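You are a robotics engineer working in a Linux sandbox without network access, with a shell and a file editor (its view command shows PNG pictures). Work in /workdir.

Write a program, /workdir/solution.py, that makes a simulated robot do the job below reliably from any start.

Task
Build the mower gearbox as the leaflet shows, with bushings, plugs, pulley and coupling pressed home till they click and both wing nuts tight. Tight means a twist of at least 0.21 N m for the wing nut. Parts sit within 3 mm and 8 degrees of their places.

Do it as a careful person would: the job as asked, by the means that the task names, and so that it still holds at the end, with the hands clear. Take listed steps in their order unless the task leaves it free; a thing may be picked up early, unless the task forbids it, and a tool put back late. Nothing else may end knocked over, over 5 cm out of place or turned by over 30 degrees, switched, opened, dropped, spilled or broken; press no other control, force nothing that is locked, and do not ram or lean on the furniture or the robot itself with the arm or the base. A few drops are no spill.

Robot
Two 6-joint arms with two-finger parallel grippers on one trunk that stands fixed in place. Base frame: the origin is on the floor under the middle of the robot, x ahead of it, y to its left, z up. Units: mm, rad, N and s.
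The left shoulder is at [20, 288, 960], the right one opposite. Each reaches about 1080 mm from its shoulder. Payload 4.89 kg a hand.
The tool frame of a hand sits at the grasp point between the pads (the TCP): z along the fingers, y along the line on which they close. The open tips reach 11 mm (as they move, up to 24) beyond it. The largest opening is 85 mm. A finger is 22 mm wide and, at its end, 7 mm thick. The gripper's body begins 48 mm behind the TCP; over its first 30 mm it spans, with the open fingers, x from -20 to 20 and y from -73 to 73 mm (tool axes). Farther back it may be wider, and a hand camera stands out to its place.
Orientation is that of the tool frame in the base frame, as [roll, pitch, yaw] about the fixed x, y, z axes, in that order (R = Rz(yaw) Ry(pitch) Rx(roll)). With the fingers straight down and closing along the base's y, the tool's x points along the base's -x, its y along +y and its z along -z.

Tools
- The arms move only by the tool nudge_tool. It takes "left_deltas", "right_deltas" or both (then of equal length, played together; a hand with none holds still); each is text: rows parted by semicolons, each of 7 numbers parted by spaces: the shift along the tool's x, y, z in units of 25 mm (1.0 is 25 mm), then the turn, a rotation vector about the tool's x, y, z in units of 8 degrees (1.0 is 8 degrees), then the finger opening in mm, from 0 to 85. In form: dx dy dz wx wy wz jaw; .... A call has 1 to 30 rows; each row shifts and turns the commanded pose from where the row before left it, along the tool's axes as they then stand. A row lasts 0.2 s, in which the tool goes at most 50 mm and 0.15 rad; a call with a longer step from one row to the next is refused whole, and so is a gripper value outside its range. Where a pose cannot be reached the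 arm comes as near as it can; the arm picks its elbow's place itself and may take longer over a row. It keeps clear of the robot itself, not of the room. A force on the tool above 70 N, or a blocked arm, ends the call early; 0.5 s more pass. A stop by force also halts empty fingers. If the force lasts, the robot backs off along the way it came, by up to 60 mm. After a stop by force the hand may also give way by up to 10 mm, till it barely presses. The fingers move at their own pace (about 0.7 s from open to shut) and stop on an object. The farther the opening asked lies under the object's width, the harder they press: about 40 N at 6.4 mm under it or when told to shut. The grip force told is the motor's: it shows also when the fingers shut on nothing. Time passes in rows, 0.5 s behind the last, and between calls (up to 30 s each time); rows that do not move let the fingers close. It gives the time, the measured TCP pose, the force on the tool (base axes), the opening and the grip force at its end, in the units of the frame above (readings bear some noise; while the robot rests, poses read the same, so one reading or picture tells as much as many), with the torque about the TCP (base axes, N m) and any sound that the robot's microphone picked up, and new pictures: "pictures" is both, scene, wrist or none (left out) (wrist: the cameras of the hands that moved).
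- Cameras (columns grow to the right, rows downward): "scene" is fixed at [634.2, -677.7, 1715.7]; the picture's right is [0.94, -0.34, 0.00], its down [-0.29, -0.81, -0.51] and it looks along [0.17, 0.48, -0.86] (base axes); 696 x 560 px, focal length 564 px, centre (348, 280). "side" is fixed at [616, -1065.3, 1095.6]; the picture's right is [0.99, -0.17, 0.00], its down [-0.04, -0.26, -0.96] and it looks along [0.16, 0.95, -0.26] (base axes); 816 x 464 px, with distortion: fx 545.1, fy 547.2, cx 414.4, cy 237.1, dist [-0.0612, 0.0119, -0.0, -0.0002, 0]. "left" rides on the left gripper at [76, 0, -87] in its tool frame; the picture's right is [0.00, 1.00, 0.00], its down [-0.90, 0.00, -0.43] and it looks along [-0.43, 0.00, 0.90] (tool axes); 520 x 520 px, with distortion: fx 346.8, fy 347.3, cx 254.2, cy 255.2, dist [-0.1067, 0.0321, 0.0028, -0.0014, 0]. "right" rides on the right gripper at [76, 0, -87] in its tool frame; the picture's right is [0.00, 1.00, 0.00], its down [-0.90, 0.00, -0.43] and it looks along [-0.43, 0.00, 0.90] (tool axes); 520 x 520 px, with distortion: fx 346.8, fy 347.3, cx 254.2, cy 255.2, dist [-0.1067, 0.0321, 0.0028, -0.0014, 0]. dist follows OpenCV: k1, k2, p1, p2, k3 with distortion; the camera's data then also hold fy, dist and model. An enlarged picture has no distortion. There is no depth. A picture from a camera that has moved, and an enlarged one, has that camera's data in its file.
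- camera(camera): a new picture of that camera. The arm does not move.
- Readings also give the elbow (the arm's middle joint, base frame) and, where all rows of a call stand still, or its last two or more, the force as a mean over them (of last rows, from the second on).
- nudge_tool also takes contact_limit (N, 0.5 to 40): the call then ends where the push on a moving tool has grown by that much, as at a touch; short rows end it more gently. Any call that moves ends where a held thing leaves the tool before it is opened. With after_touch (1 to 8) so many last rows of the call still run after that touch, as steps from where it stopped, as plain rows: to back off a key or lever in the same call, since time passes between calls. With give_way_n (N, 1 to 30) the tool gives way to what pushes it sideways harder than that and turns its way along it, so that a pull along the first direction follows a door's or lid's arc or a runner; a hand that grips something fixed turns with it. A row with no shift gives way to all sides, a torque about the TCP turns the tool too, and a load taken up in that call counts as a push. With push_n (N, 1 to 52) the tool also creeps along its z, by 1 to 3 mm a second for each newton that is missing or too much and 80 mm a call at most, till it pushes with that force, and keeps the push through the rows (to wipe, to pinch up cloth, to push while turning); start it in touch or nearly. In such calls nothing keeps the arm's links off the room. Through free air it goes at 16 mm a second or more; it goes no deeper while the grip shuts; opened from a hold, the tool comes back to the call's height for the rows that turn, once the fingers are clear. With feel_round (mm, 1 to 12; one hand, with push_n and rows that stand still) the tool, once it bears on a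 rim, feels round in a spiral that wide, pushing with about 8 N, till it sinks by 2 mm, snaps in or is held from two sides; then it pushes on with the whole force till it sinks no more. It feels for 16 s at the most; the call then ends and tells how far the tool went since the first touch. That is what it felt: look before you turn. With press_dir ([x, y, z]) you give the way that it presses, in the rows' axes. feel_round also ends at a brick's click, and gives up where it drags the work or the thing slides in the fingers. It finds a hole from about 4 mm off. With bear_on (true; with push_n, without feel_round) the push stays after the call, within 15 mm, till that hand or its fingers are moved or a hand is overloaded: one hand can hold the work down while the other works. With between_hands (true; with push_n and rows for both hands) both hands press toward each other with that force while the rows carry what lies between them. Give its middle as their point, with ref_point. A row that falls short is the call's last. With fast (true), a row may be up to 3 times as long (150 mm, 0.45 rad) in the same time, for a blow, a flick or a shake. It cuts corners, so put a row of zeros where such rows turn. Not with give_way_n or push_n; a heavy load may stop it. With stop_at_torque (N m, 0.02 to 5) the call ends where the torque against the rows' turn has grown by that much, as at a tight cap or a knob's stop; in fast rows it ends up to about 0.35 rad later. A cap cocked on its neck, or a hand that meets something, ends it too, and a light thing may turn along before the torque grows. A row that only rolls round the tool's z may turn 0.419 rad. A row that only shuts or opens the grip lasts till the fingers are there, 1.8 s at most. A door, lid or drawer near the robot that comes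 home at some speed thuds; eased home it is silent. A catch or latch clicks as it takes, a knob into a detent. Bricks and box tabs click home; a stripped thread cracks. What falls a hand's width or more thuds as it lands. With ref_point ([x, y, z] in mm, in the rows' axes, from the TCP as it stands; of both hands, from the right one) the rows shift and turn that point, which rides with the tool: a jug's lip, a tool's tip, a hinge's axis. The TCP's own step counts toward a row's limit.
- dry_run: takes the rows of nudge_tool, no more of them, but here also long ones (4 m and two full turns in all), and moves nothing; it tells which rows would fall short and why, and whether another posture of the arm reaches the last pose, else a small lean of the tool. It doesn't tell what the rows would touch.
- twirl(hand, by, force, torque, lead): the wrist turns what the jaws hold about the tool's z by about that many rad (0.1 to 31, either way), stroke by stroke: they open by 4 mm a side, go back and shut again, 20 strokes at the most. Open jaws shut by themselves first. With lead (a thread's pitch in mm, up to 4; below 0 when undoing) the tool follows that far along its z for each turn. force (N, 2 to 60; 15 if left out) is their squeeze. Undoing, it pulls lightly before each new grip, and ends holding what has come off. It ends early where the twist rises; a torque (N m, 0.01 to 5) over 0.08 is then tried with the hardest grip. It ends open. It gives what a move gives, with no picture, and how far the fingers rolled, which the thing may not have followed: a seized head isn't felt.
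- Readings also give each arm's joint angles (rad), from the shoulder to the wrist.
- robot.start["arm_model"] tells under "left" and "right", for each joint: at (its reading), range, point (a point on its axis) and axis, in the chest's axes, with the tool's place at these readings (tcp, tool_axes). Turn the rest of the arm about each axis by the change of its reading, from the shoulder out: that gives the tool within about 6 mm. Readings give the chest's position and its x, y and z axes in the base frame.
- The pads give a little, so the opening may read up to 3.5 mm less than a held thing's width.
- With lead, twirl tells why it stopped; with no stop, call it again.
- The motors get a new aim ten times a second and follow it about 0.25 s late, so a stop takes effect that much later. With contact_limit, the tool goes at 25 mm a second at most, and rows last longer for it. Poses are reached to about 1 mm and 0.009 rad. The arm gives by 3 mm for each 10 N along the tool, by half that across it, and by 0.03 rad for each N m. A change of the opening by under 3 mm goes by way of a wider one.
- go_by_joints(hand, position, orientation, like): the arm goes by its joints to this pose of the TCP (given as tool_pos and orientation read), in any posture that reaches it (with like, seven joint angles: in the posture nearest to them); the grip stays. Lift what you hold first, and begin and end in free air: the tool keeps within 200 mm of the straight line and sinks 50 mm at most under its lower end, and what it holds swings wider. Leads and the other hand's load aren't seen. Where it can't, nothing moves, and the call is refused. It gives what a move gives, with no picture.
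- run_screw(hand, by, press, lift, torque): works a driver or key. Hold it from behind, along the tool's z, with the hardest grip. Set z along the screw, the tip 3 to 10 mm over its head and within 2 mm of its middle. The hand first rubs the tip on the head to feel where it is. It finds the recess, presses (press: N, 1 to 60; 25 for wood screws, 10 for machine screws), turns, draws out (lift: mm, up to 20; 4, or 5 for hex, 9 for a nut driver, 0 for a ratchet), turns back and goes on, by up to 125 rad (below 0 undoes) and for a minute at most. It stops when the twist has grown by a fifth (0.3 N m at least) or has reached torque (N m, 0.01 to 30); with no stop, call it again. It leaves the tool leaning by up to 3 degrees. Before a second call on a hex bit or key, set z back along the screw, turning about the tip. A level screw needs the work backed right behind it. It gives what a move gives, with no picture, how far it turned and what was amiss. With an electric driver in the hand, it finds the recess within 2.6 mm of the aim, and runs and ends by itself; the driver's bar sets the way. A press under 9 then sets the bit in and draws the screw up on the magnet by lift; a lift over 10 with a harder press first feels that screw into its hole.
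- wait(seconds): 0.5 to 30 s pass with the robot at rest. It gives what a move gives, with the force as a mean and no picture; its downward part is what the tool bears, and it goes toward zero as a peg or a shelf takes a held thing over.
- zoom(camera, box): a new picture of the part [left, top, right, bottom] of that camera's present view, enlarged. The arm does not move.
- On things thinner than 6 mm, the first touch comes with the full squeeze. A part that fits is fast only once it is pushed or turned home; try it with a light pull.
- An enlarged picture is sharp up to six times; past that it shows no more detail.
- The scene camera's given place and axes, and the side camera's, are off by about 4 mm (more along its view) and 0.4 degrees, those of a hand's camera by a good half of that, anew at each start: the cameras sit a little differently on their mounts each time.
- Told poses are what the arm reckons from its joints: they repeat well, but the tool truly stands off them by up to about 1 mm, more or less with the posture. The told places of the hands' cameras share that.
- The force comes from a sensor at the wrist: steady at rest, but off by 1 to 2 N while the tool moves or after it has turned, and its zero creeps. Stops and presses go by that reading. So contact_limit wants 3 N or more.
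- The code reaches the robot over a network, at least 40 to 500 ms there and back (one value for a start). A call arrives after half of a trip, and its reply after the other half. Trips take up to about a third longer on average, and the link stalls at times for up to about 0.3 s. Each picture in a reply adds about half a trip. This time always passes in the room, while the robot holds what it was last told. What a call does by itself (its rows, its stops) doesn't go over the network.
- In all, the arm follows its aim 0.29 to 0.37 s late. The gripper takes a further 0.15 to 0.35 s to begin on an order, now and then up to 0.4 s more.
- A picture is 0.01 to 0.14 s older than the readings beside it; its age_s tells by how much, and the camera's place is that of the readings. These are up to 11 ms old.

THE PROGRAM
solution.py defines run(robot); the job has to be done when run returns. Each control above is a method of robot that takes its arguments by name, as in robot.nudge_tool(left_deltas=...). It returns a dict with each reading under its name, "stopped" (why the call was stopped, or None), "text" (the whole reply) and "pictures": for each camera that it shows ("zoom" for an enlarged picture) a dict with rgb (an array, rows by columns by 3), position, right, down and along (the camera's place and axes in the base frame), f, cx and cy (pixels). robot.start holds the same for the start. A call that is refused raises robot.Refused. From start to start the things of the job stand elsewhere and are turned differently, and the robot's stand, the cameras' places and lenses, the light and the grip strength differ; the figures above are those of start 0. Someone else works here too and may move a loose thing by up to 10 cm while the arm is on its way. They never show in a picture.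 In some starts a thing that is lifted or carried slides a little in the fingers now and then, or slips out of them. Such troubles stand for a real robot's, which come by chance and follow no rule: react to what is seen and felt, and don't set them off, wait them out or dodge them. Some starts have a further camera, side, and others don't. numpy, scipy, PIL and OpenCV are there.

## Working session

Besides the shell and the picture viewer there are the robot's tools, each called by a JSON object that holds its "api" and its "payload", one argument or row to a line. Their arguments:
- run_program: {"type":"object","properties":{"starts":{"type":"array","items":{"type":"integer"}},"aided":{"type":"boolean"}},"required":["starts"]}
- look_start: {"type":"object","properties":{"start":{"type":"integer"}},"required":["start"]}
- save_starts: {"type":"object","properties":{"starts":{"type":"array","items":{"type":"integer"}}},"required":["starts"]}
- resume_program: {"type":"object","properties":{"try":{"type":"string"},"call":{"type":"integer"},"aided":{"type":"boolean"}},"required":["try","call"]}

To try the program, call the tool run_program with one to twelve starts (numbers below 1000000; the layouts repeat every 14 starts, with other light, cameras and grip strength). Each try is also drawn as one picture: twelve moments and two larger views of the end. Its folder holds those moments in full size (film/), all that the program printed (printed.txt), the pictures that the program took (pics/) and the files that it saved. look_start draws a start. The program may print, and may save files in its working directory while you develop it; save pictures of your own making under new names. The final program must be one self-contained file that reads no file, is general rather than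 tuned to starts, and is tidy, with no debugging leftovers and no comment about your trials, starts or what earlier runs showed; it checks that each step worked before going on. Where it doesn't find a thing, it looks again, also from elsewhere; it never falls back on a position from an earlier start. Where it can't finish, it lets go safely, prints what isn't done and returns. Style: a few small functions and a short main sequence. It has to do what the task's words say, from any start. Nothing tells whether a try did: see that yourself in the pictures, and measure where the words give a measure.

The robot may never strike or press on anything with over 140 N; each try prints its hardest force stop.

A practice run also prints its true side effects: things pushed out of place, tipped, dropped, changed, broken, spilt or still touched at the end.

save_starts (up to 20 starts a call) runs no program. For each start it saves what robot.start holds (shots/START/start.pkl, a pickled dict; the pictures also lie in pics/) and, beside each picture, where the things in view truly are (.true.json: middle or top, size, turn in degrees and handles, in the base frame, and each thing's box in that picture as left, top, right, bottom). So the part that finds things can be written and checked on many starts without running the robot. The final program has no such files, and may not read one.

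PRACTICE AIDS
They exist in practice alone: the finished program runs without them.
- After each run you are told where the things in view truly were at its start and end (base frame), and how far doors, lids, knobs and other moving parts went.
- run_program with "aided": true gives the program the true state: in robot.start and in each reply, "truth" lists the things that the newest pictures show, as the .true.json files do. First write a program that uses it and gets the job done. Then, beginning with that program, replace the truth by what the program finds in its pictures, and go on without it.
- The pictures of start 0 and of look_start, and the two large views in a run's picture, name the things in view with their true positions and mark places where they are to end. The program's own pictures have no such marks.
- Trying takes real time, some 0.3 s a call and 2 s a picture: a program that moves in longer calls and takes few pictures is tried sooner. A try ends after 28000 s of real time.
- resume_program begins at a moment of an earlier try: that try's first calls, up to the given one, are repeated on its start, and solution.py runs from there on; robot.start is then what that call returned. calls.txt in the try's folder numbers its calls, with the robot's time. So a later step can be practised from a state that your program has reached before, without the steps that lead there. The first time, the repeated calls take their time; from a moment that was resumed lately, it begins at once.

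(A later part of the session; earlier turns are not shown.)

{"api": "run_program", "payload": {
  "starts": [200,201,202,203,204,205,206,207,208,209],
  "aided": true
}}

```text
start 200: the program ran to its end; ended at 1461 s after 833 calls; force stops 0; side effects: none; picture: runs/033_start200/film.png
truly, at the start (base frame, mm): pinion shaft middle [822.0, -186.0, 782.0], turned 59.0 degrees; output gear shaft middle [905.0, -520.0, 782.0], turned -116.0 degrees; axle pin middle [939.0, -356.0, 779.0], turned -79.0 degrees; double gear middle [684.0, -19.0, 750.0], turned -174.0 degrees; spacer ring middle [691.0, -354.0, 745.0], turned -87.0 degrees; axle pin middle [947.0, -399.0, 779.0], turned -79.0 degrees; double gear middle [955.0, -118.0, 750.0], turned 175.0 degrees; spacer ring middle [737.0, -429.0, 745.0], turned -55.0 degrees; fiber gasket middle [1006.0, 225.0, 755.0], turned -83.0 degrees; gearbox cover middle [724.0, 291.0, 764.0], turned 150.0 degrees; flanged bushing middle [958.0, -11.0, 750.0], turned -31.0 degrees; flanged bushing middle [638.0, -107.0, 750.0], turned 115.0 degrees; flanged bushing middle [880.0, 145.0, 750.0], turned -169.0 degrees; flanged bushing middle [792.0, 119.0, 750.0], turned 127.0 degrees; wing nut middle [704.0, -101.0, 749.0], turned -5.0 degrees; grease plug middle [955.0, 61.0, 747.0], turned 107.0 degrees
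truly, at the end (base frame, mm): pinion shaft middle [830.0, 10.0, 798.0], turned 59.0 degrees; output gear shaft middle [830.0, -111.0, 798.0], turned -121.0 degrees; axle pin middle [830.0, -30.0, 789.0], turned -78.0 degrees; double gear middle [830.0, -30.0, 788.0], turned 91.0 degrees; spacer ring middle [830.0, -71.0, 783.0], turned -58.0 degrees; axle pin middle [830.0, -70.0, 789.0], turned -78.0 degrees; double gear middle [830.0, -70.0, 799.0], turned 143.0 degrees; spacer ring middle [830.0, -30.0, 804.0], turned -58.0 degrees; fiber gasket middle [830.0, -50.0, 781.0], turned -91.0 degrees; gearbox cover middle [830.0, -50.0, 805.0], turned 90.0 degrees; flanged bushing middle [830.0, -30.0, 767.0], turned -18.0 degrees; flanged bushing middle [830.0, -71.0, 767.0], turned 122.0 degrees; flanged bushing middle [830.0, -111.0, 767.0], turned -163.0 degrees; flanged bushing middle [830.0, 10.0, 767.0], turned 132.0 degrees; wing nut middle [790.0, -50.0, 825.0], turned -54.0 degrees; grease plug middle [830.0, -30.0, 831.0], turned 105.0 degrees
p: stopped in row 12 (right hand): the held thing left the tool; the commanded pose is now the measured one [781.11 -53.55 895.08] w 0.0
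1377 LOST pulley(780.2 -53.7 850.3 y2 t0 s1.00) 
1378 search pulley [780.3 -53.7 863.8] 
1381 stock pulley(715.8 -124.4 740.0 y-1 t0 s0.80) 
1381 plan pulley(715.8 -124.4 740.0 y-1 t0 s0.80) right [0.0 -0.0] [0.0 -0.0] (22.0 6.5 3) seat 
1388 close pulley(716.7 -124.4 740.2 y-2 t0 s0.85) [0.9 -0.0 0.2] v146
1388 plan pulley(716.7 -124.4 740.2 y-2 t0 s0.85) right [0.0 -0.0] [0.0 -0.0] (22.0 6.5 3) seat 
1393 picked 21.6 22.0 [-0.3 -0.2 -0.2] 
1398 held steady 0.83 [-0.2 0.1 0.3] tilt 0.5 slid 0.84 [-0.4 0.1 0.6] tilt 0.5 v147
1398 align frame 0.63 [0.2 0.3 0.0] move [0.1 0.9 -6.4] [0.4 0.3 -0.0] v147
1400 held steady 0.84 [-0.1 -0.0 0.2] tilt 0.3 slid 0.85 [-0.1 0.0 0.3] tilt 0.3 v148
1400 align frame 0.57 [0.2 0.3 0.0] move [0.2 0.0 -4.2] [-0.2 0.2 0.0] v148
1401 held steady 0.84 [-0.0 0.0 0.1] tilt 0.0 slid 0.84 [-0.0 0.0 0.1] tilt 0.0 v149
1401 align frame 0.61 [0.2 0.3 0.0] move [-0.5 -0.5 -2.4] [0.0 0.0 0.0] v149
1405 sunk 3.0 [0.3 -0.4 0.8] 
1408 inspect pulley(830.3 10.4 822.4 y-2 t0 s0.83) [0.1 -0.3 3.1] v150
    heard: snap
1414 pressed pulley 9 [-0.6 -0.3 0.2] [0.2 -0.4 0.5] 7 
1416 inspect pulley(830.3 10.4 821.3 y-2 t0 s0.86) [0.0 0.0 2.0] v151
1416 STEP coupling 
1416 plan coupling(711.7 -270.8 740.0 y27 t0 s0.59) right [0.0 -0.0] [0.0 -0.0] (26.0 6.5 8) seat 
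1421 close coupling(712.6 -270.4 740.0 y27 t0 s0.74) [0.9 0.4 0.1] v152
1421 plan coupling(712.6 -270.4 740.0 y27 t0 s0.74) right [0.0 -0.0] [0.0 -0.0] (26.0 6.5 8) seat 
1427 picked 26.0 26.0 [-0.2 0.0 -0.8] 
1431 held steady 0.68 [0.4 -0.0 0.1] tilt 0.6 slid 0.67 [0.1 -0.0 0.5] tilt 0.6 v153
1431 align frame 0.73 [0.7 0.0 0.0] move [-0.4 -0.0 -6.7] [0.2 0.6 -0.0] v153
1433 held steady 0.69 [-0.1 0.0 0.2] tilt 0.5 slid 0.59 [0.8 0.1 -1.0] tilt 2.6 v154
1433 align frame 0.73 [0.7 -0.1 0.0] move [0.2 -0.2 -4.3] [0.0 -0.5 0.0] v154
1435 held steady 0.70 [-0.1 -0.0 0.1] tilt 0.0 slid 0.64 [0.1 -0.0 -0.1] tilt 0.4 v155
1435 align frame 0.75 [0.6 0.1 0.0] move [0.9 0.4 -1.6] [-0.0 0.0 -0.0] v155
    heard: pop
1438 sunk 11.7 [-0.6 0.5 -2.8] 
    heard: snap
1442 inspect coupling(830.1 -111.3 831.5 y28 t0 s0.58) [0.1 -0.5 12.2] v156
    heard: snap, pop
1450 pressed coupling 24 [0.3 0.5 -0.5] [-0.2 0.1 3.2] 7 
    heard: snap
1453 inspect coupling(830.2 -110.9 821.2 y27 t0 s0.70) [0.0 0.4 1.9] v157
1453 END {'heard': 11, 'snap': 10, 'pop': 2} cpu 197 rss 229

start 201: the program ran to its end; ended at 1368 s after 682 calls; force stops 0; side effects: none; picture: runs/033_start201/film.png
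truly, at the start (base frame, mm): pinion shaft middle [835.0, -225.0, 782.0], turned -46.0 degrees; output gear shaft middle [899.0, -530.0, 782.0], turned 29.0 degrees; axle pin middle [926.0, -364.0, 779.0], turned -88.0 degrees; double gear middle [710.0, -143.0, 750.0], turned 164.0 degrees; spacer ring middle [645.0, 5.0, 745.0], turned -75.0 degrees; axle pin middle [927.0, -408.0, 779.0], turned -88.0 degrees; double gear middle [703.0, -472.0, 750.0], turned 123.0 degrees; spacer ring middle [636.0, -290.0, 745.0], turned 78.0 degrees; fiber gasket middle [905.0, 220.0, 755.0], turned -84.0 degrees; gearbox cover middle [716.0, 294.0, 764.0], turned 56.0 degrees; flanged bushing middle [769.0, -206.0, 750.0], turned 168.0 degrees; flanged bushing middle [962.0, 33.0, 750.0], turned 3.0 degrees; flanged bushing middle [644.0, -62.0, 750.0], turned 41.0 degrees; flanged bushing middle [925.0, -83.0, 750.0], turned -159.0 degrees; wing nut middle [659.0, -223.0, 749.0], turned -111.0 degrees; grease plug middle [700.0, -34.0, 747.0], turned -16.0 degrees
truly, at the end (base frame, mm): pinion shaft middle [830.0, 11.0, 798.0], turned -46.0 degrees; output gear shaft middle [830.0, -111.0, 798.0], turned 29.0 degrees; axle pin middle [830.0, -30.0, 789.0], turned -86.0 degrees; double gear middle [830.0, -30.0, 788.0], turned 82.0 degrees; spacer ring middle [830.0, -70.0, 783.0], turned -39.0 degrees; axle pin middle [830.0, -71.0, 789.0], turned -89.0 degrees; double gear middle [830.0, -70.0, 799.0], turned 131.0 degrees; spacer ring middle [830.0, -30.0, 804.0], turned 81.0 degrees; fiber gasket middle [830.0, -50.0, 781.0], turned -89.0 degrees; gearbox cover middle [830.0, -50.0, 805.0], turned 90.0 degrees; flanged bushing middle [830.0, -71.0, 767.0],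 turned 163.0 degrees; flanged bushing middle [830.0, -30.0, 767.0], turned 21.0 degrees; flanged bushing middle [830.0, -111.0, 767.0], turned 46.0 degrees; flanged bushing middle [830.0, 10.0, 767.0], turned -165.0 degrees; wing nut middle [790.0, -50.0, 825.0], turned -152.0 degrees; grease plug middle [830.0, -30.0, 831.0], turned -15.0 degrees
.1 -0.0] move [0.4 -0.7 -2.8] [0.0 -0.0 0.0] v139
1265 sunk 1.6 [0.1 -0.1 0.7] 
1268 inspect plug(830.6 -70.2 825.0 y14 t0 s0.83) [-0.0 -0.1 1.5] v140
    heard: snap
1275 pressed plug 12 [0.0 0.2 -0.0] [-0.1 0.1 0.9] 6 
1278 inspect plug(830.6 -70.0 823.9 y14 t0 s0.83) [-0.0 0.2 0.4] v141
1278 STEP pulley 
1278 plan pulley(745.1 -297.7 740.0 y3 t0 s0.84) right [0.0 -0.0] [0.0 -0.0] (21.9 6.5 3) seat 
1283 close pulley(745.3 -297.3 740.0 y3 t0 s0.87) [0.2 0.4 0.0] v142
1283 plan pulley(745.3 -297.3 740.0 y3 t0 s0.87) right [0.0 -0.0] [0.0 -0.0] (21.9 6.5 3) seat 
1289 picked 22.1 21.9 [0.0 -0.1 -0.5] 
1294 held steady 0.79 [0.2 0.1 0.1] tilt 0.4 slid 0.79 [0.2 0.1 0.1] tilt 0.4 v143
1294 align frame 0.69 [0.4 0.1 -0.0] move [0.2 -0.2 -5.9] [-0.2 -0.3 -0.0] v143
1296 held steady 0.80 [-0.0 -0.0 0.1] tilt 0.5 slid 0.80 [-0.0 -0.0 0.1] tilt 0.5 v144
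1296 align frame 0.68 [0.1 0.1 -0.0] move [0.2 0.3 -3.5] [0.4 -0.2 0.0] v144
1299 held steady 0.79 [0.0 0.0 0.0] tilt 0.0 slid 0.79 [0.0 0.0 0.0] tilt 0.0 v145
1299 align frame 0.68 [0.3 0.3 -0.0] move [-0.0 0.2 -2.5] [-0.0 -0.0 0.0] v145
1303 sunk 3.0 [-0.4 0.4 0.1] 
1306 inspect pulley(830.8 10.8 821.5 y4 t0 s0.82) [0.1 -0.1 2.2] v146
    heard: snap
1312 pressed pulley 9 [-0.5 0.5 0.1] [-0.1 -0.1 1.7] 7 
1315 inspect pulley(830.9 10.8 820.4 y3 t0 s0.80) [0.0 0.0 1.1] v147
1315 STEP coupling 
1315 plan coupling(1030.6 -326.3 740.0 y-15 t0 s0.52) right [0.0 15.0] [0.0 15.0] (25.9 6.5 8) seat 
1321 close coupling(1031.3 -326.0 740.0 y-13 t0 s0.66) [0.7 0.3 -0.0] v148
1321 plan coupling(1031.3 -326.0 740.0 y-13 t0 s0.66) right [0.0 15.0] [0.0 15.0] (26.0 6.5 8) seat 
1328 picked 25.9 26.0 [0.5 -0.2 0.1] 
1333 held steady 0.62 [0.3 0.2 -0.2] tilt 1.2 slid 0.57 [1.7 0.2 -1.3] tilt 2.1 v149
1333 align frame 0.79 [-0.0 0.1 -0.0] move [-0.1 -0.0 -4.7] [0.4 1.1 0.0] v149
1335 held steady 0.62 [0.1 0.0 -0.1] tilt 0.5 slid 0.58 [1.2 -0.0 -1.1] tilt 3.4 v150
1335 align frame 0.77 [0.1 0.0 0.0] move [0.2 0.6 -3.7] [0.3 -0.4 0.0] v150
1338 held steady 0.55 [0.4 0.0 -0.0] tilt 1.7 slid 0.58 [0.9 0.0 -0.7] tilt 2.4 v151
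1338 align frame 0.73 [0.1 0.1 0.0] move [0.1 0.4 -2.2] [-0.0 -1.7 0.0] v151
1342 sunk 17.5 [0.2 -0.1 0.0] 
1344 sunk 10.0 [0.3 -0.3 4.4] 
1347 inspect coupling(830.6 -110.8 830.2 y-11 t0 s0.47) [0.0 -0.3 10.9] v152
    heard: snap
1356 pressed coupling 24 [-0.3 0.6 0.1] [-0.6 0.6 2.4] 8 
1359 inspect coupling(830.6 -110.8 820.4 y-12 t0 s0.72) [0.0 0.1 1.1] v153
1359 END {'heard': 8, 'snap': 8} cpu 185 rss 229

start 202: the program ran to its end; ended at 1434 s after 701 calls; force stops 0; side effects: none; picture: runs/033_start202/film.png
truly, at the start (base frame, mm): pinion shaft middle [704.0, -305.0, 782.0], turned -179.0 degrees; output gear shaft middle [933.0, -241.0, 782.0], turned 161.0 degrees; axle pin middle [951.0, -406.0, 779.0], turned -85.0 degrees; double gear middle [680.0, 10.0, 750.0], turned -7.0 degrees; spacer ring middle [821.0, -194.0, 745.0], turned 166.0 degrees; axle pin middle [955.0, -450.0, 779.0], turned -85.0 degrees; double gear middle [811.0, -253.0, 750.0], turned -85.0 degrees; spacer ring middle [731.0, -233.0, 745.0], turned -69.0 degrees; fiber gasket middle [914.0, 240.0, 755.0], turned -91.0 degrees; gearbox cover middle [771.0, 240.0, 764.0], turned -87.0 degrees; flanged bushing middle [679.0, -171.0, 750.0], turned -60.0 degrees; flanged bushing middle [936.0, 95.0, 750.0], turned -117.0 degrees; flanged bushing middle [938.0, 46.0, 750.0], turned 138.0 degrees; flanged bushing middle [948.0, -57.0, 750.0], turned -116.0 degrees; wing nut middle [645.0, -229.0, 749.0], turned -85.0 degrees; grease plug middle [635.0, -53.0, 747.0], turned 149.0 degrees
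truly, at the end (base frame, mm): pinion shaft middle [830.0, 11.0, 798.0], turned -179.0 degrees; output gear shaft middle [830.0, -111.0, 798.0], turned 160.0 degrees; axle pin middle [830.0, -30.0, 789.0], turned -81.0 degrees; double gear middle [830.0, -30.0, 788.0], turned -91.0 degrees; spacer ring middle [830.0, -71.0, 783.0], turned 165.0 degrees; axle pin middle [830.0, -71.0, 789.0], turned -85.0 degrees; double gear middle [830.0, -71.0, 799.0], turned -87.0 degrees; spacer ring middle [830.0, -30.0, 804.0], turned -71.0 degrees; fiber gasket middle [830.0, -51.0, 781.0], turned -90.0 degrees; gearbox cover middle [830.0, -50.0, 805.0], turned 90.0 degrees; flanged bushing middle [830.0, -71.0, 767.0], turned -60.0 degrees; flanged bushing middle [830.0, -111.0, 767.0], turned -113.0 degrees; flanged bushing middle [830.0, 10.0, 767.0], turned 134.0 degrees; flanged bushing middle [830.0, -30.0, 767.0], turned -98.0 degrees; wing nut middle [870.0, -50.0, 825.0], turned 60.0 degrees; grease plug middle [830.0, -30.0, 831.0], turned 150.0 degrees
-0.2 -0.0] move [0.2 -0.4 -2.6] [0.0 0.0 -0.0] v139
1328 sunk 1.7 [0.3 0.0 0.2] 
1332 inspect plug(829.8 -69.9 824.4 y36 t0 s0.78) [-0.0 -0.0 0.9] v140
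    heard: snap
1338 pressed plug 12 [0.6 0.1 0.6] [-0.3 -0.2 1.3] 6 
1341 inspect plug(829.8 -70.0 822.8 y36 t0 s0.84) [0.1 -0.1 -0.7] v141
1341 STEP pulley 
1341 plan pulley(735.3 -494.8 740.0 y1 t0 s0.87) right [30.0 -0.0] [30.0 -0.0] (21.9 6.5 3) seat 
1348 close pulley(735.9 -494.4 740.0 y0 t0 s0.84) [0.6 0.4 -0.0] v142
1348 plan pulley(735.9 -494.4 740.0 y0 t0 s0.84) right [30.0 -0.0] [30.0 0.0] (21.9 6.5 3) seat 
1354 picked 22.0 21.9 [-0.6 -0.1 -0.4] 
1361 held steady 0.80 [-0.2 0.1 -0.3] tilt 0.0 slid 0.80 [-0.1 0.1 -0.5] tilt 0.0 v143
1361 align frame 0.78 [0.1 -0.4 -0.0] move [-2.1 1.1 -4.8] [-0.0 0.0 -0.0] v143
1363 held steady 0.78 [0.0 0.0 -0.1] tilt 0.3 slid 0.78 [0.1 0.1 -0.2] tilt 0.3 v144
1363 align frame 0.71 [0.0 -0.3 -0.0] move [0.0 -0.2 -3.3] [0.3 -0.2 -0.0] v144
1365 held steady 0.77 [0.0 0.0 -0.0] tilt 0.5 slid 0.78 [0.0 0.0 -0.1] tilt 0.5 v145
1365 align frame 0.69 [-0.0 -0.4 -0.0] move [-0.1 -0.3 -2.2] [0.4 -0.2 0.0] v145
1370 sunk 3.0 [0.1 0.4 -0.4] 
1373 inspect pulley(829.9 10.7 820.7 y-2 t0 s0.74) [0.1 -0.4 1.4] v146
    heard: snap
1379 pressed pulley 9 [0.6 0.5 0.8] [-0.6 0.0 1.1] 7 
1382 inspect pulley(829.7 10.9 819.2 y-3 t0 s0.79) [-0.2 0.1 -0.1] v147
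1382 STEP coupling 
1382 plan coupling(668.0 -396.5 740.0 y-13 t0 s0.64) right [30.0 -0.0] [30.0 -0.0] (26.0 6.5 8) seat 
1389 close coupling(668.6 -396.3 740.0 y-13 t0 s0.69) [0.6 0.2 -0.0] v148
1389 plan coupling(668.6 -396.3 740.0 y-13 t0 s0.69) right [30.0 -0.0] [30.0 -0.0] (25.9 6.5 8) seat 
1396 picked 25.6 25.9 [0.0 -0.3 -0.2] 
1401 held steady 0.63 [0.1 0.2 -0.2] tilt 0.8 slid 0.58 [1.2 0.8 -1.9] tilt 1.1 v149
1401 align frame 0.75 [-0.1 -0.4 -0.0] move [0.7 -1.9 -6.1] [-0.2 0.8 -0.0] v149
1403 held steady 0.66 [0.0 0.1 -0.1] tilt 0.0 slid 0.66 [0.3 0.2 -0.7] tilt 0.4 v150
1403 align frame 0.79 [-0.1 -0.1 -0.0] move [-0.4 -0.0 -2.6] [-0.0 -0.0 -0.0] v150
1406 held steady 0.70 [0.0 0.0 -0.1] tilt 0.5 slid 0.60 [0.5 0.3 -0.8] tilt 1.1 v151
1406 align frame 0.75 [-0.1 -0.2 -0.0] move [0.5 0.2 -3.3] [0.4 -0.3 -0.0] v151
1410 sunk 9.6 [-0.2 -0.2 3.9] 
1413 inspect coupling(830.0 -110.6 829.2 y-13 t0 s0.68) [0.2 -0.2 9.9] v152
    heard: snap
1422 pressed coupling 24 [0.9 0.4 0.6] [-1.1 0.2 3.0] 8 
1425 inspect coupling(830.0 -110.6 819.2 y-13 t0 s0.73) [-0.0 0.0 -0.1] v153
1425 END {'heard': 8, 'snap': 8} cpu 171 rss 228

start 203: the program ran to its end; ended at 1665 s after 726 calls; force stops 0; side effects: none; picture: runs/033_start203/film.png
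truly, at the start (base frame, mm): pinion shaft middle [667.0, -228.0, 782.0], turned -143.0 degrees; output gear shaft middle [955.0, -531.0, 782.0], turned -16.0 degrees; axle pin middle [982.0, -375.0, 779.0], turned -109.0 degrees; double gear middle [938.0, -54.0, 750.0], turned 106.0 degrees; spacer ring middle [943.0, 93.0, 745.0], turned -35.0 degrees; axle pin middle [968.0, -417.0, 779.0], turned -109.0 degrees; double gear middle [848.0, -508.0, 750.0], turned 32.0 degrees; spacer ring middle [945.0, -131.0, 745.0], turned -71.0 degrees; fiber gasket middle [925.0, 238.0, 755.0], turned -97.0 degrees; gearbox cover middle [771.0, 272.0, 764.0], turned -84.0 degrees; flanged bushing middle [662.0, 197.0, 750.0], turned 7.0 degrees; flanged bushing middle [679.0, -88.0, 750.0], turned 84.0 degrees; flanged bushing middle [665.0, 91.0, 750.0], turned 134.0 degrees; flanged bushing middle [930.0, -175.0, 750.0], turned 58.0 degrees; wing nut middle [724.0, -317.0, 749.0], turned 6.0 degrees; grease plug middle [684.0, -6.0, 747.0], turned 45.0 degrees
truly, at the end (base frame, mm): pinion shaft middle [830.0, 11.0, 798.0], turned -144.0 degrees; output gear shaft middle [830.0, -111.0, 798.0], turned -23.0 degrees; axle pin middle [830.0, -30.0, 789.0], turned -108.0 degrees; double gear middle [830.0, -30.0, 788.0], turned -3.0 degrees; spacer ring middle [830.0, -30.0, 804.0], turned -38.0 degrees; axle pin middle [830.0, -70.0, 789.0], turned -109.0 degrees; double gear middle [830.0, -70.0, 799.0], turned 39.0 degrees; spacer ring middle [830.0, -70.0, 783.0], turned -62.0 degrees; fiber gasket middle [830.0, -50.0, 781.0], turned -90.0 degrees; gearbox cover middle [830.0, -50.0, 805.0], turned -90.0 degrees; flanged bushing middle [830.0, -111.0, 767.0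], turned 77.0 degrees; flanged bushing middle [830.0, 11.0, 767.0], turned 81.0 degrees; flanged bushing middle [830.0, -70.0, 767.0], turned 135.0 degrees; flanged bushing middle [830.0, -30.0, 767.0], turned 58.0 degrees; wing nut middle [790.0, -50.0, 825.0], turned -48.0 degrees; grease plug middle [830.0, -70.0, 831.0], turned 45.0 degrees
ley 
1564 plan pulley(821.9 -267.1 740.0 y1 t0 s0.74) right [-225.0 -0.0] [-225.0 -0.0] (21.9 6.5 3) seat 
1569 close pulley(821.5 -266.7 740.1 y-0 t0 s0.86) [-0.3 0.3 0.1] v158
1569 plan pulley(821.5 -266.7 740.1 y-0 t0 s0.86) right [-225.0 -0.0] [-225.0 -0.0] (21.9 6.5 3) seat 
1576 picked 22.0 21.9 [0.0 0.3 0.2] 
1581 held steady 0.78 [-0.2 0.1 0.2] tilt 0.0 slid 0.79 [-0.1 0.1 0.4] tilt 0.0 v159
1581 align frame 0.65 [-0.6 0.1 0.0] move [-1.6 -0.2 -5.3] [-0.0 -0.0 0.0] v159
1584 held steady 0.78 [0.0 -0.0 0.1] tilt 0.0 slid 0.78 [0.1 -0.1 0.2] tilt 0.0 v160
1584 align frame 0.66 [-0.6 -0.0 0.0] move [-0.2 0.4 -3.7] [0.0 0.0 -0.0] v160
1587 held steady 0.78 [0.0 -0.0 0.1] tilt 0.0 slid 0.78 [0.1 -0.1 0.1] tilt 0.0 v161
1587 align frame 0.66 [-0.5 0.1 0.0] move [-0.3 0.4 -2.7] [-0.0 -0.0 0.0] v161
1591 sunk 3.1 [0.9 0.2 -0.4] 
1595 inspect pulley(830.6 11.8 822.0 y-2 t0 s0.81) [-0.3 -0.2 2.7] v162
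    heard: snap
1602 pressed pulley 9 [0.2 0.2 1.0] [0.3 0.3 1.5] 7 
1605 inspect pulley(830.3 11.5 820.6 y-2 t0 s0.84) [-0.3 -0.3 1.3] v163
1605 STEP coupling 
1605 plan coupling(751.6 -244.5 740.0 y23 t0 s0.70) right [-225.0 -0.0] [-225.0 0.0] (25.9 6.5 8) seat 
1611 close coupling(751.2 -243.9 740.0 y22 t0 s0.70) [-0.4 0.6 0.0] v164
1611 plan coupling(751.2 -243.9 740.0 y22 t0 s0.70) right [-225.0 -0.0] [-225.0 0.0] (25.9 6.5 8) seat 
1618 picked 25.6 25.9 [0.1 -0.7 -0.5] 
1622 held steady 0.65 [-0.1 0.3 0.0] tilt 0.5 slid 0.64 [-0.1 0.3 0.0] tilt 0.5 v165
1622 align frame 0.77 [0.2 0.0 0.0] move [0.9 -0.3 -5.9] [-0.0 -0.5 -0.0] v165
1625 held steady 0.67 [0.0 -0.1 0.1] tilt 0.4 slid 0.67 [0.2 -0.2 0.3] tilt 0.5 v166
1625 align frame 0.80 [0.3 0.3 0.0] move [-0.4 0.0 -4.1] [0.0 -0.4 0.0] v166
1628 held steady 0.65 [-0.0 -0.0 0.0] tilt 0.0 slid 0.56 [-0.7 0.7 -1.2] tilt 2.4 v167
1628 align frame 0.80 [0.2 -0.1 -0.0] move [0.5 -0.1 -2.4] [-0.0 -0.0 -0.0] v167
    heard: pop
1632 sunk 19.1 [-0.4 -0.4 1.0] 
1634 sunk 18.9 [-0.4 0.2 0.2] 
1635 sunk 18.7 [-0.1 0.6 0.5] 
   stop: stopped in row 3 (right hand): it sank and bears again, or is held from two sides; the commanded pose is now the measured one [ 831.1  -110.    873.45] w 25.6
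    heard: snap
1639 sunk 11.9 [-0.1 -1.3 -2.2] 
1642 inspect coupling(830.4 -109.7 830.4 y22 t0 s0.72) [-0.1 -0.1 11.1] v168
    heard: snap
1652 pressed coupling 24 [1.5 -0.1 0.7] [-0.7 0.2 1.7] 8 
1656 inspect coupling(830.5 -109.5 819.7 y22 t0 s0.73) [0.2 0.2 0.4] v169
1656 END {'heard': 10, 'snap': 9, 'pop': 1} cpu 218 rss 228

start 204: the program ran to its end; ended at 1441 s after 761 calls; force stops 0; side effects: none; picture: runs/033_start204/film.png
truly, at the start (base frame, mm): pinion shaft middle [740.0, -461.0, 782.0], turned 93.0 degrees; output gear shaft middle [915.0, -151.0, 782.0], turned 162.0 degrees; axle pin middle [861.0, -401.0, 779.0], turned -88.0 degrees; double gear middle [663.0, -79.0, 750.0], turned -92.0 degrees; spacer ring middle [972.0, -73.0, 745.0], turned -2.0 degrees; axle pin middle [862.0, -445.0, 779.0], turned -88.0 degrees; double gear middle [1097.0, -341.0, 750.0], turned -27.0 degrees; spacer ring middle [677.0, -250.0, 745.0], turned -80.0 degrees; fiber gasket middle [933.0, 247.0, 755.0], turned -85.0 degrees; gearbox cover middle [777.0, 274.0, 764.0], turned -93.0 degrees; flanged bushing middle [663.0, 278.0, 750.0], turned -89.0 degrees; flanged bushing middle [960.0, 50.0, 750.0], turned -177.0 degrees; flanged bushing middle [728.0, -68.0, 750.0], turned -56.0 degrees; flanged bushing middle [755.0, -229.0, 750.0], turned 173.0 degrees; wing nut middle [751.0, -316.0, 749.0], turned -88.0 degrees; grease plug middle [652.0, 104.0, 747.0], turned -32.0 degrees
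truly, at the end (base frame, mm): pinion shaft middle [830.0, 11.0, 798.0], turned 93.0 degrees; output gear shaft middle [830.0, -111.0, 798.0], turned 161.0 degrees; axle pin middle [830.0, -30.0, 789.0], turned -86.0 degrees; double gear middle [830.0, -30.0, 788.0], turned 178.0 degrees; spacer ring middle [830.0, -70.0, 783.0], turned 3.0 degrees; axle pin middle [830.0, -70.0, 789.0], turned -88.0 degrees; double gear middle [830.0, -70.0, 799.0], turned 2.0 degrees; spacer ring middle [830.0, -30.0, 804.0], turned -83.0 degrees; fiber gasket middle [830.0, -50.0, 781.0], turned -89.0 degrees; gearbox cover middle [830.0, -49.0, 805.0], turned 90.0 degrees; flanged bushing middle [830.0, -111.0, 767.0], turned -90.0 degrees; flanged bushing middle [830.0, -30.0, 767.0], turned -151.0 degrees; flanged bushing middle [830.0, 11.0, 767.0], turned -53.0 degrees; flanged bushing middle [830.0, -70.0, 767.0], turned 169.0 degrees; wing nut middle [790.0, -50.0, 825.0], turned -135.0 degrees; grease plug middle [830.0, -70.0, 831.0], turned -32.0 degrees
2.6] [0.0 -0.0 0.0] v139
1344 sunk 1.6 [-0.2 0.6 0.2] 
1347 inspect plug(830.7 -70.5 825.9 y19 t0 s0.79) [-0.1 0.3 2.4] v140
    heard: snap
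1353 pressed plug 12 [0.1 -0.1 1.2] [-0.5 0.1 1.3] 6 
1356 inspect plug(830.7 -70.5 824.9 y19 t0 s0.86) [0.0 -0.0 1.4] v141
1356 STEP pulley 
1356 plan pulley(655.2 -184.3 740.0 y-1 t0 s0.82) right [15.0 -0.0] [15.0 -0.0] (21.9 6.5 3) seat 
1360 close pulley(655.9 -183.7 740.1 y0 t0 s0.84) [0.6 0.6 0.1] v142
1360 plan pulley(655.9 -183.7 740.1 y0 t0 s0.84) right [15.0 -0.0] [15.0 0.0] (22.0 6.5 3) seat 
1367 picked 22.0 22.0 [0.6 -0.6 0.1] 
1371 held steady 0.85 [-0.0 0.2 0.2] tilt 0.8 slid 0.85 [-0.1 0.2 0.2] tilt 0.8 v143
1371 align frame 0.79 [0.1 0.4 0.0] move [1.1 -0.2 -5.3] [0.8 0.2 0.0] v143
1373 held steady 0.84 [-0.0 0.0 0.1] tilt 0.3 slid 0.84 [-0.1 0.0 0.1] tilt 0.3 v144
1373 align frame 0.82 [0.3 0.3 0.0] move [-0.2 -0.1 -3.7] [0.3 -0.1 -0.0] v144
1376 held steady 0.83 [-0.0 -0.0 0.0] tilt 0.2 slid 0.83 [-0.0 -0.0 0.0] tilt 0.2 v145
1376 align frame 0.82 [0.3 0.4 0.0] move [0.3 0.2 -2.7] [0.0 0.2 -0.0] v145
1380 sunk 3.6 [0.5 -0.1 -1.0] 
1383 inspect pulley(831.0 10.1 822.0 y2 t0 s0.84) [0.1 -0.1 2.7] v146
    heard: snap
1389 pressed pulley 9 [0.1 -0.1 1.6] [0.0 0.1 1.3] 7 
1391 pressed pulley 9 [0.2 -0.1 1.6] [-0.1 0.0 0.3] 7 
1394 inspect pulley(830.9 10.1 820.5 y2 t0 s0.86) [-0.1 0.0 1.2] v147
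1394 STEP coupling 
1394 plan coupling(724.5 -175.2 740.0 y-19 t0 s0.65) right [15.0 -0.0] [15.0 -0.0] (26.0 6.5 8) seat 
1398 close coupling(725.1 -174.2 740.0 y-19 t0 s0.73) [0.6 1.0 0.0] v148
1398 plan coupling(725.1 -174.2 740.0 y-19 t0 s0.73) right [15.0 -0.0] [15.0 -0.0] (26.0 6.5 8) seat 
1405 picked 26.0 26.0 [-0.0 0.1 0.3] 
1409 held steady 0.67 [0.1 0.1 0.0] tilt 0.0 slid 0.66 [0.2 0.1 -0.1] tilt 0.0 v149
1409 align frame 0.83 [0.2 0.4 0.0] move [-0.6 0.1 -5.8] [0.0 -0.0 -0.0] v149
1411 held steady 0.69 [-0.0 -0.0 0.0] tilt 0.0 slid 0.69 [0.0 -0.0 0.0] tilt 0.0 v150
1411 align frame 0.86 [0.3 0.3 0.0] move [0.4 0.7 -3.8] [-0.0 0.0 -0.0] v150
1413 held steady 0.69 [-0.0 0.0 0.1] tilt 0.5 slid 0.68 [-0.0 0.0 0.0] tilt 0.4 v151
1413 align frame 0.83 [0.2 0.5 0.0] move [0.2 -0.7 -2.3] [-0.4 0.2 -0.0] v151
1418 sunk 8.8 [0.1 -0.4 4.0] 
1421 inspect coupling(830.8 -111.4 829.3 y-18 t0 s0.68) [0.1 -0.2 10.0] v152
    heard: snap
1429 pressed coupling 24 [0.1 -0.4 1.4] [-1.3 0.3 3.2] 8 
1432 inspect coupling(830.9 -111.4 820.5 y-19 t0 s0.73) [0.1 -0.0 1.2] v153
1432 END {'heard': 8, 'snap': 8} cpu 186 rss 227

start 205: the program ran to its end; ended at 1400 s after 719 calls; force stops 0; side effects: none; picture: runs/033_start205/film.png
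truly, at the start (base frame, mm): pinion shaft middle [863.0, -225.0, 782.0], turned -132.0 degrees; output gear shaft middle [764.0, -378.0, 782.0], turned 142.0 degrees; axle pin middle [996.0, -351.0, 779.0], turned -112.0 degrees; double gear middle [715.0, -533.0, 750.0], turned -118.0 degrees; spacer ring middle [757.0, -190.0, 745.0], turned -86.0 degrees; axle pin middle [979.0, -392.0, 779.0], turned -112.0 degrees; double gear middle [676.0, -222.0, 750.0], turned 159.0 degrees; spacer ring middle [646.0, 22.0, 745.0], turned -160.0 degrees; fiber gasket middle [932.0, 252.0, 755.0], turned -90.0 degrees; gearbox cover middle [728.0, 234.0, 764.0], turned 52.0 degrees; flanged bushing middle [978.0, 105.0, 750.0], turned 167.0 degrees; flanged bushing middle [947.0, -135.0, 750.0], turned 70.0 degrees; flanged bushing middle [735.0, -304.0, 750.0], turned -125.0 degrees; flanged bushing middle [954.0, -51.0, 750.0], turned -161.0 degrees; wing nut middle [684.0, -34.0, 749.0], turned -56.0 degrees; grease plug middle [639.0, -16.0, 747.0], turned 120.0 degrees
truly, at the end (base frame, mm): pinion shaft middle [830.0, 10.0, 798.0], turned -132.0 degrees; output gear shaft middle [830.0, -111.0, 798.0], turned 142.0 degrees; axle pin middle [830.0, -30.0, 789.0], turned -114.0 degrees; double gear middle [830.0, -71.0, 799.0], turned -119.0 degrees; spacer ring middle [830.0, -71.0, 783.0], turned -106.0 degrees; axle pin middle [830.0, -71.0, 789.0], turned -112.0 degrees; double gear middle [830.0, -30.0, 788.0], turned 79.0 degrees; spacer ring middle [830.0, -30.0, 804.0], turned -161.0 degrees; fiber gasket middle [830.0, -50.0, 781.0], turned -90.0 degrees; gearbox cover middle [830.0, -50.0, 805.0], turned 90.0 degrees; flanged bushing middle [830.0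, -71.0, 767.0], turned -29.0 degrees; flanged bushing middle [830.0, -30.0, 767.0], turned 77.0 degrees; flanged bushing middle [830.0, -111.0, 767.0], turned -119.0 degrees; flanged bushing middle [830.0, 10.0, 767.0], turned -148.0 degrees; wing nut middle [790.0, -50.0, 825.0], turned -100.0 degrees; grease plug middle [830.0, -71.0, 831.0], turned 121.0 degrees
0.4 -0.3 0.0] move [0.0 -0.7 -2.4] [0.0 -0.0 0.0] v146
1306 sunk 1.6 [1.1 1.7 0.5] 
1308 inspect plug(829.9 -70.4 826.2 y8 t0 s0.83) [-0.0 -0.2 2.7] v147
    heard: snap
1314 pressed plug 12 [-0.1 0.5 0.2] [-0.3 -0.1 1.3] 6 
1317 inspect plug(829.9 -70.4 825.0 y9 t0 s0.85) [0.0 -0.0 1.5] v148
1317 STEP pulley 
1317 plan pulley(871.1 -537.6 740.0 y0 t0 s0.70) right [0.0 -0.0] [0.0 0.0] (21.9 6.5 3) seat 
1324 close pulley(871.7 -537.8 740.2 y-3 t0 s0.82) [0.6 -0.2 0.2] v149
1324 plan pulley(871.7 -537.8 740.2 y-3 t0 s0.82) right [0.0 -0.0] [0.0 0.0] (22.0 6.5 3) seat 
1330 picked 21.6 22.0 [0.8 0.9 -0.7] 
1336 held steady 0.80 [0.0 0.2 0.4] tilt 0.4 slid 0.82 [-0.1 0.2 0.6] tilt 0.4 v150
1336 align frame 0.66 [0.7 -0.0 0.0] move [1.0 -0.1 -3.4] [0.3 -0.1 0.0] v150
1339 held steady 0.81 [-0.1 -0.0 0.2] tilt 0.6 slid 0.81 [-0.1 -0.0 0.3] tilt 0.6 v151
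1339 align frame 0.62 [0.5 -0.1 0.0] move [-0.0 -0.7 -4.0] [0.5 0.3 -0.0] v151
1341 held steady 0.81 [-0.0 0.0 0.1] tilt 0.5 slid 0.81 [-0.1 0.0 0.1] tilt 0.5 v152
1341 align frame 0.61 [0.5 0.0 0.0] move [0.7 0.1 -2.5] [-0.4 -0.3 0.0] v152
1344 sunk 2.9 [0.0 -0.1 -0.2] 
1348 inspect pulley(829.9 10.5 821.9 y-3 t0 s0.81) [-0.1 -0.2 2.6] v153
    heard: snap
1354 pressed pulley 9 [-0.1 0.1 0.6] [0.0 0.1 1.0] 7 
1356 inspect pulley(829.8 10.5 820.8 y-3 t0 s0.83) [-0.1 -0.0 1.5] v154
1356 STEP coupling 
1356 plan coupling(705.4 -105.5 740.0 y4 t0 s0.59) right [0.0 -0.0] [0.0 -0.0] (26.0 6.5 8) seat 
1360 close coupling(705.8 -105.9 740.0 y4 t0 s0.73) [0.4 -0.4 0.0] v155
1360 plan coupling(705.8 -105.9 740.0 y4 t0 s0.73) right [0.0 -0.0] [0.0 -0.0] (26.0 6.5 8) seat 
1366 picked 26.0 26.0 [0.3 0.2 -0.5] 
1370 held steady 0.68 [0.7 0.1 0.1] tilt 0.2 slid 0.61 [0.9 0.1 -0.3] tilt 0.0 v156
1370 align frame 0.72 [0.4 -0.1 0.0] move [-0.1 -0.3 -6.9] [0.1 0.1 0.0] v156
1372 held steady 0.66 [-0.1 0.0 0.1] tilt 0.1 slid 0.59 [0.5 -0.0 -0.6] tilt 0.6 v157
1372 align frame 0.79 [0.4 -0.2 0.0] move [0.0 -0.4 -3.2] [0.1 0.1 -0.0] v157
1374 held steady 0.68 [-0.0 0.0 0.1] tilt 0.0 slid 0.66 [0.0 0.0 -0.0] tilt 0.0 v158
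1374 align frame 0.77 [0.5 -0.1 0.0] move [-0.3 0.2 -2.9] [0.0 -0.0 -0.0] v158
1378 sunk 10.1 [-0.7 0.0 4.4] 
1381 inspect coupling(829.9 -111.2 829.7 y4 t0 s0.69) [0.0 -0.4 10.4] v159
    heard: snap, pop
1389 pressed coupling 24 [-0.2 1.1 -0.1] [-0.6 -0.7 3.1] 7 
    heard: snap
1392 inspect coupling(829.9 -111.1 820.0 y4 t0 s0.73) [-0.0 0.1 0.7] v160
1392 END {'heard': 9, 'snap': 9, 'pop': 1} cpu 202 rss 227

start 206: the program ran to its end; ended at 1281 s after 676 calls; force stops 0; side effects: none; picture: runs/033_start206/film.png
truly, at the start (base frame, mm): pinion shaft middle [1087.0, -415.0, 782.0], turned 2.0 degrees; output gear shaft middle [831.0, -373.0, 782.0], turned -20.0 degrees; axle pin middle [969.0, -277.0, 779.0], turned -83.0 degrees; double gear middle [725.0, -160.0, 750.0], turned 142.0 degrees; spacer ring middle [961.0, -39.0, 745.0], turned -37.0 degrees; axle pin middle [974.0, -321.0, 779.0], turned -83.0 degrees; double gear middle [960.0, -422.0, 750.0], turned 158.0 degrees; spacer ring middle [629.0, -35.0, 745.0], turned 125.0 degrees; fiber gasket middle [933.0, 213.0, 755.0], turned -83.0 degrees; gearbox cover middle [757.0, 284.0, 764.0], turned 76.0 degrees; flanged bushing middle [828.0, -289.0, 750.0], turned 91.0 degrees; flanged bushing middle [870.0, -217.0, 750.0], turned -140.0 degrees; flanged bushing middle [718.0, 104.0, 750.0], turned 99.0 degrees; flanged bushing middle [665.0, -272.0, 750.0], turned 77.0 degrees; wing nut middle [678.0, -58.0, 749.0], turned 178.0 degrees; grease plug middle [765.0, 121.0, 747.0], turned 132.0 degrees
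truly, at the end (base frame, mm): pinion shaft middle [830.0, 11.0, 798.0], turned 2.0 degrees; output gear shaft middle [830.0, -111.0, 798.0], turned -28.0 degrees; axle pin middle [830.0, -30.0, 789.0], turned -83.0 degrees; double gear middle [830.0, -30.0, 788.0], turned 52.0 degrees; spacer ring middle [830.0, -70.0, 783.0], turned -56.0 degrees; axle pin middle [830.0, -70.0, 789.0], turned -83.0 degrees; double gear middle [830.0, -70.0, 799.0], turned 167.0 degrees; spacer ring middle [830.0, -30.0, 804.0], turned 123.0 degrees; fiber gasket middle [830.0, -51.0, 781.0], turned -91.0 degrees; gearbox cover middle [830.0, -50.0, 805.0], turned 90.0 degrees; flanged bushing middle [830.0, -71.0, 767.0], turned 108.0 degrees; flanged bushing middle [830.0, -30.0, 767.0], turned -133.0 degrees; flanged bushing middle [830.0, 10.0, 767.0], turned 104.0 degrees; flanged bushing middle [830.0, -111.0, 767.0], turned 78.0 degrees; wing nut middle [790.0, -50.0, 825.0], turned 138.0 degrees; grease plug middle [830.0, -30.0, 831.0], turned 131.0 degrees
0.0 y1 t0 s0.72) right [-240.0 -0.0] [-240.0 0.0] (22.0 6.5 3) seat 
1186 close pulley(705.5 -530.7 740.0 y2 t0 s0.01) [-4.4 10.3 0.0] v143
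1186 search pulley [709.9 -541.0 753.5] 
1191 stock pulley(776.9 -579.5 740.0 y3 t0 s0.67) 
1191 plan pulley(776.9 -579.5 740.0 y3 t0 s0.67) right [0.0 -0.0] [0.0 0.0] (21.9 6.5 3) seat 
1198 close pulley(778.1 -579.7 739.9 y4 t0 s0.86) [1.2 -0.2 -0.0] v145
1198 plan pulley(778.1 -579.7 739.9 y4 t0 s0.86) right [0.0 -0.0] [0.0 0.0] (21.9 6.5 3) seat 
1204 picked 22.0 21.9 [0.4 0.1 0.2] 
1212 held steady 0.80 [-0.3 0.1 0.0] tilt 1.2 slid 0.80 [-0.3 0.1 0.0] tilt 1.2 v146
1212 align frame 0.73 [-0.2 -0.2 -0.0] move [-1.2 1.3 -1.9] [1.1 -0.5 0.0] v146
1214 held steady 0.81 [-0.0 -0.0 0.0] tilt 0.1 slid 0.81 [-0.0 -0.0 0.0] tilt 0.1 v147
1214 align frame 0.68 [-0.0 0.0 -0.0] move [0.7 -0.3 -3.7] [-0.1 -0.0 0.0] v147
1216 held steady 0.82 [-0.0 0.0 0.0] tilt 0.0 slid 0.82 [-0.0 0.0 0.0] tilt 0.0 v148
1216 align frame 0.73 [-0.4 0.3 -0.0] move [0.0 0.2 -2.6] [-0.0 -0.0 -0.0] v148
1220 sunk 3.0 [-0.3 -0.8 -0.3] 
1223 inspect pulley(829.3 11.3 821.1 y3 t0 s0.81) [0.1 -0.2 1.8] v149
    heard: snap
1228 pressed pulley 9 [0.0 -0.0 1.3] [0.9 0.0 0.6] 7 
1231 inspect pulley(829.3 11.3 819.7 y3 t0 s0.82) [-0.1 0.0 0.4] v150
1231 STEP coupling 
1231 plan coupling(820.6 -493.8 740.0 y-17 t0 s0.67) right [0.0 -0.0] [0.0 -0.0] (25.9 6.5 8) seat 
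1238 close coupling(821.4 -493.4 740.0 y-11 t0 s0.69) [0.8 0.4 -0.0] v151
1238 plan coupling(821.4 -493.4 740.0 y-11 t0 s0.69) right [0.0 -0.0] [0.0 -0.0] (26.0 6.5 8) seat 
1244 picked 25.6 26.0 [-0.1 -0.3 0.1] 
1249 held steady 0.67 [0.7 0.1 0.1] tilt 0.8 slid 0.66 [0.6 0.0 0.3] tilt 0.9 v152
1249 align frame 0.81 [-0.8 0.1 -0.0] move [-0.4 -0.7 -7.7] [-0.2 0.8 -0.0] v152
1251 held steady 0.67 [-0.0 0.0 0.1] tilt 0.2 slid 0.57 [0.7 0.0 -0.9] tilt 1.8 v153
1251 align frame 0.83 [-0.2 0.4 -0.0] move [0.1 -0.0 -3.2] [-0.1 0.2 -0.0] v153
1253 held steady 0.62 [-0.0 -0.0 0.1] tilt 0.0 slid 0.54 [0.7 0.0 -0.9] tilt 1.6 v154
1253 align frame 0.77 [-0.5 0.2 -0.0] move [-0.1 0.0 -2.8] [-0.0 0.0 -0.0] v154
1256 sunk 17.2 [0.2 -0.2 -0.3] 
1258 sunk 17.1 [0.7 -0.4 -0.3] 
1259 sunk 10.3 [1.1 -0.1 3.9] 
1262 inspect coupling(829.4 -110.5 831.3 y-13 t0 s0.64) [0.0 -0.4 12.0] v155
    heard: snap, pop
1270 pressed coupling 24 [-0.2 1.0 0.9] [-0.1 -0.8 2.1] 7 
    heard: snap
1273 inspect coupling(829.5 -110.5 819.6 y-13 t0 s0.74) [0.0 0.0 0.3] v156
1273 END {'heard': 9, 'snap': 9, 'pop': 1} cpu 182 rss 228

start 207: the program ran to its end; ended at 1433 s after 694 calls; force stops 0; side effects: none; picture: runs/033_start207/film.png
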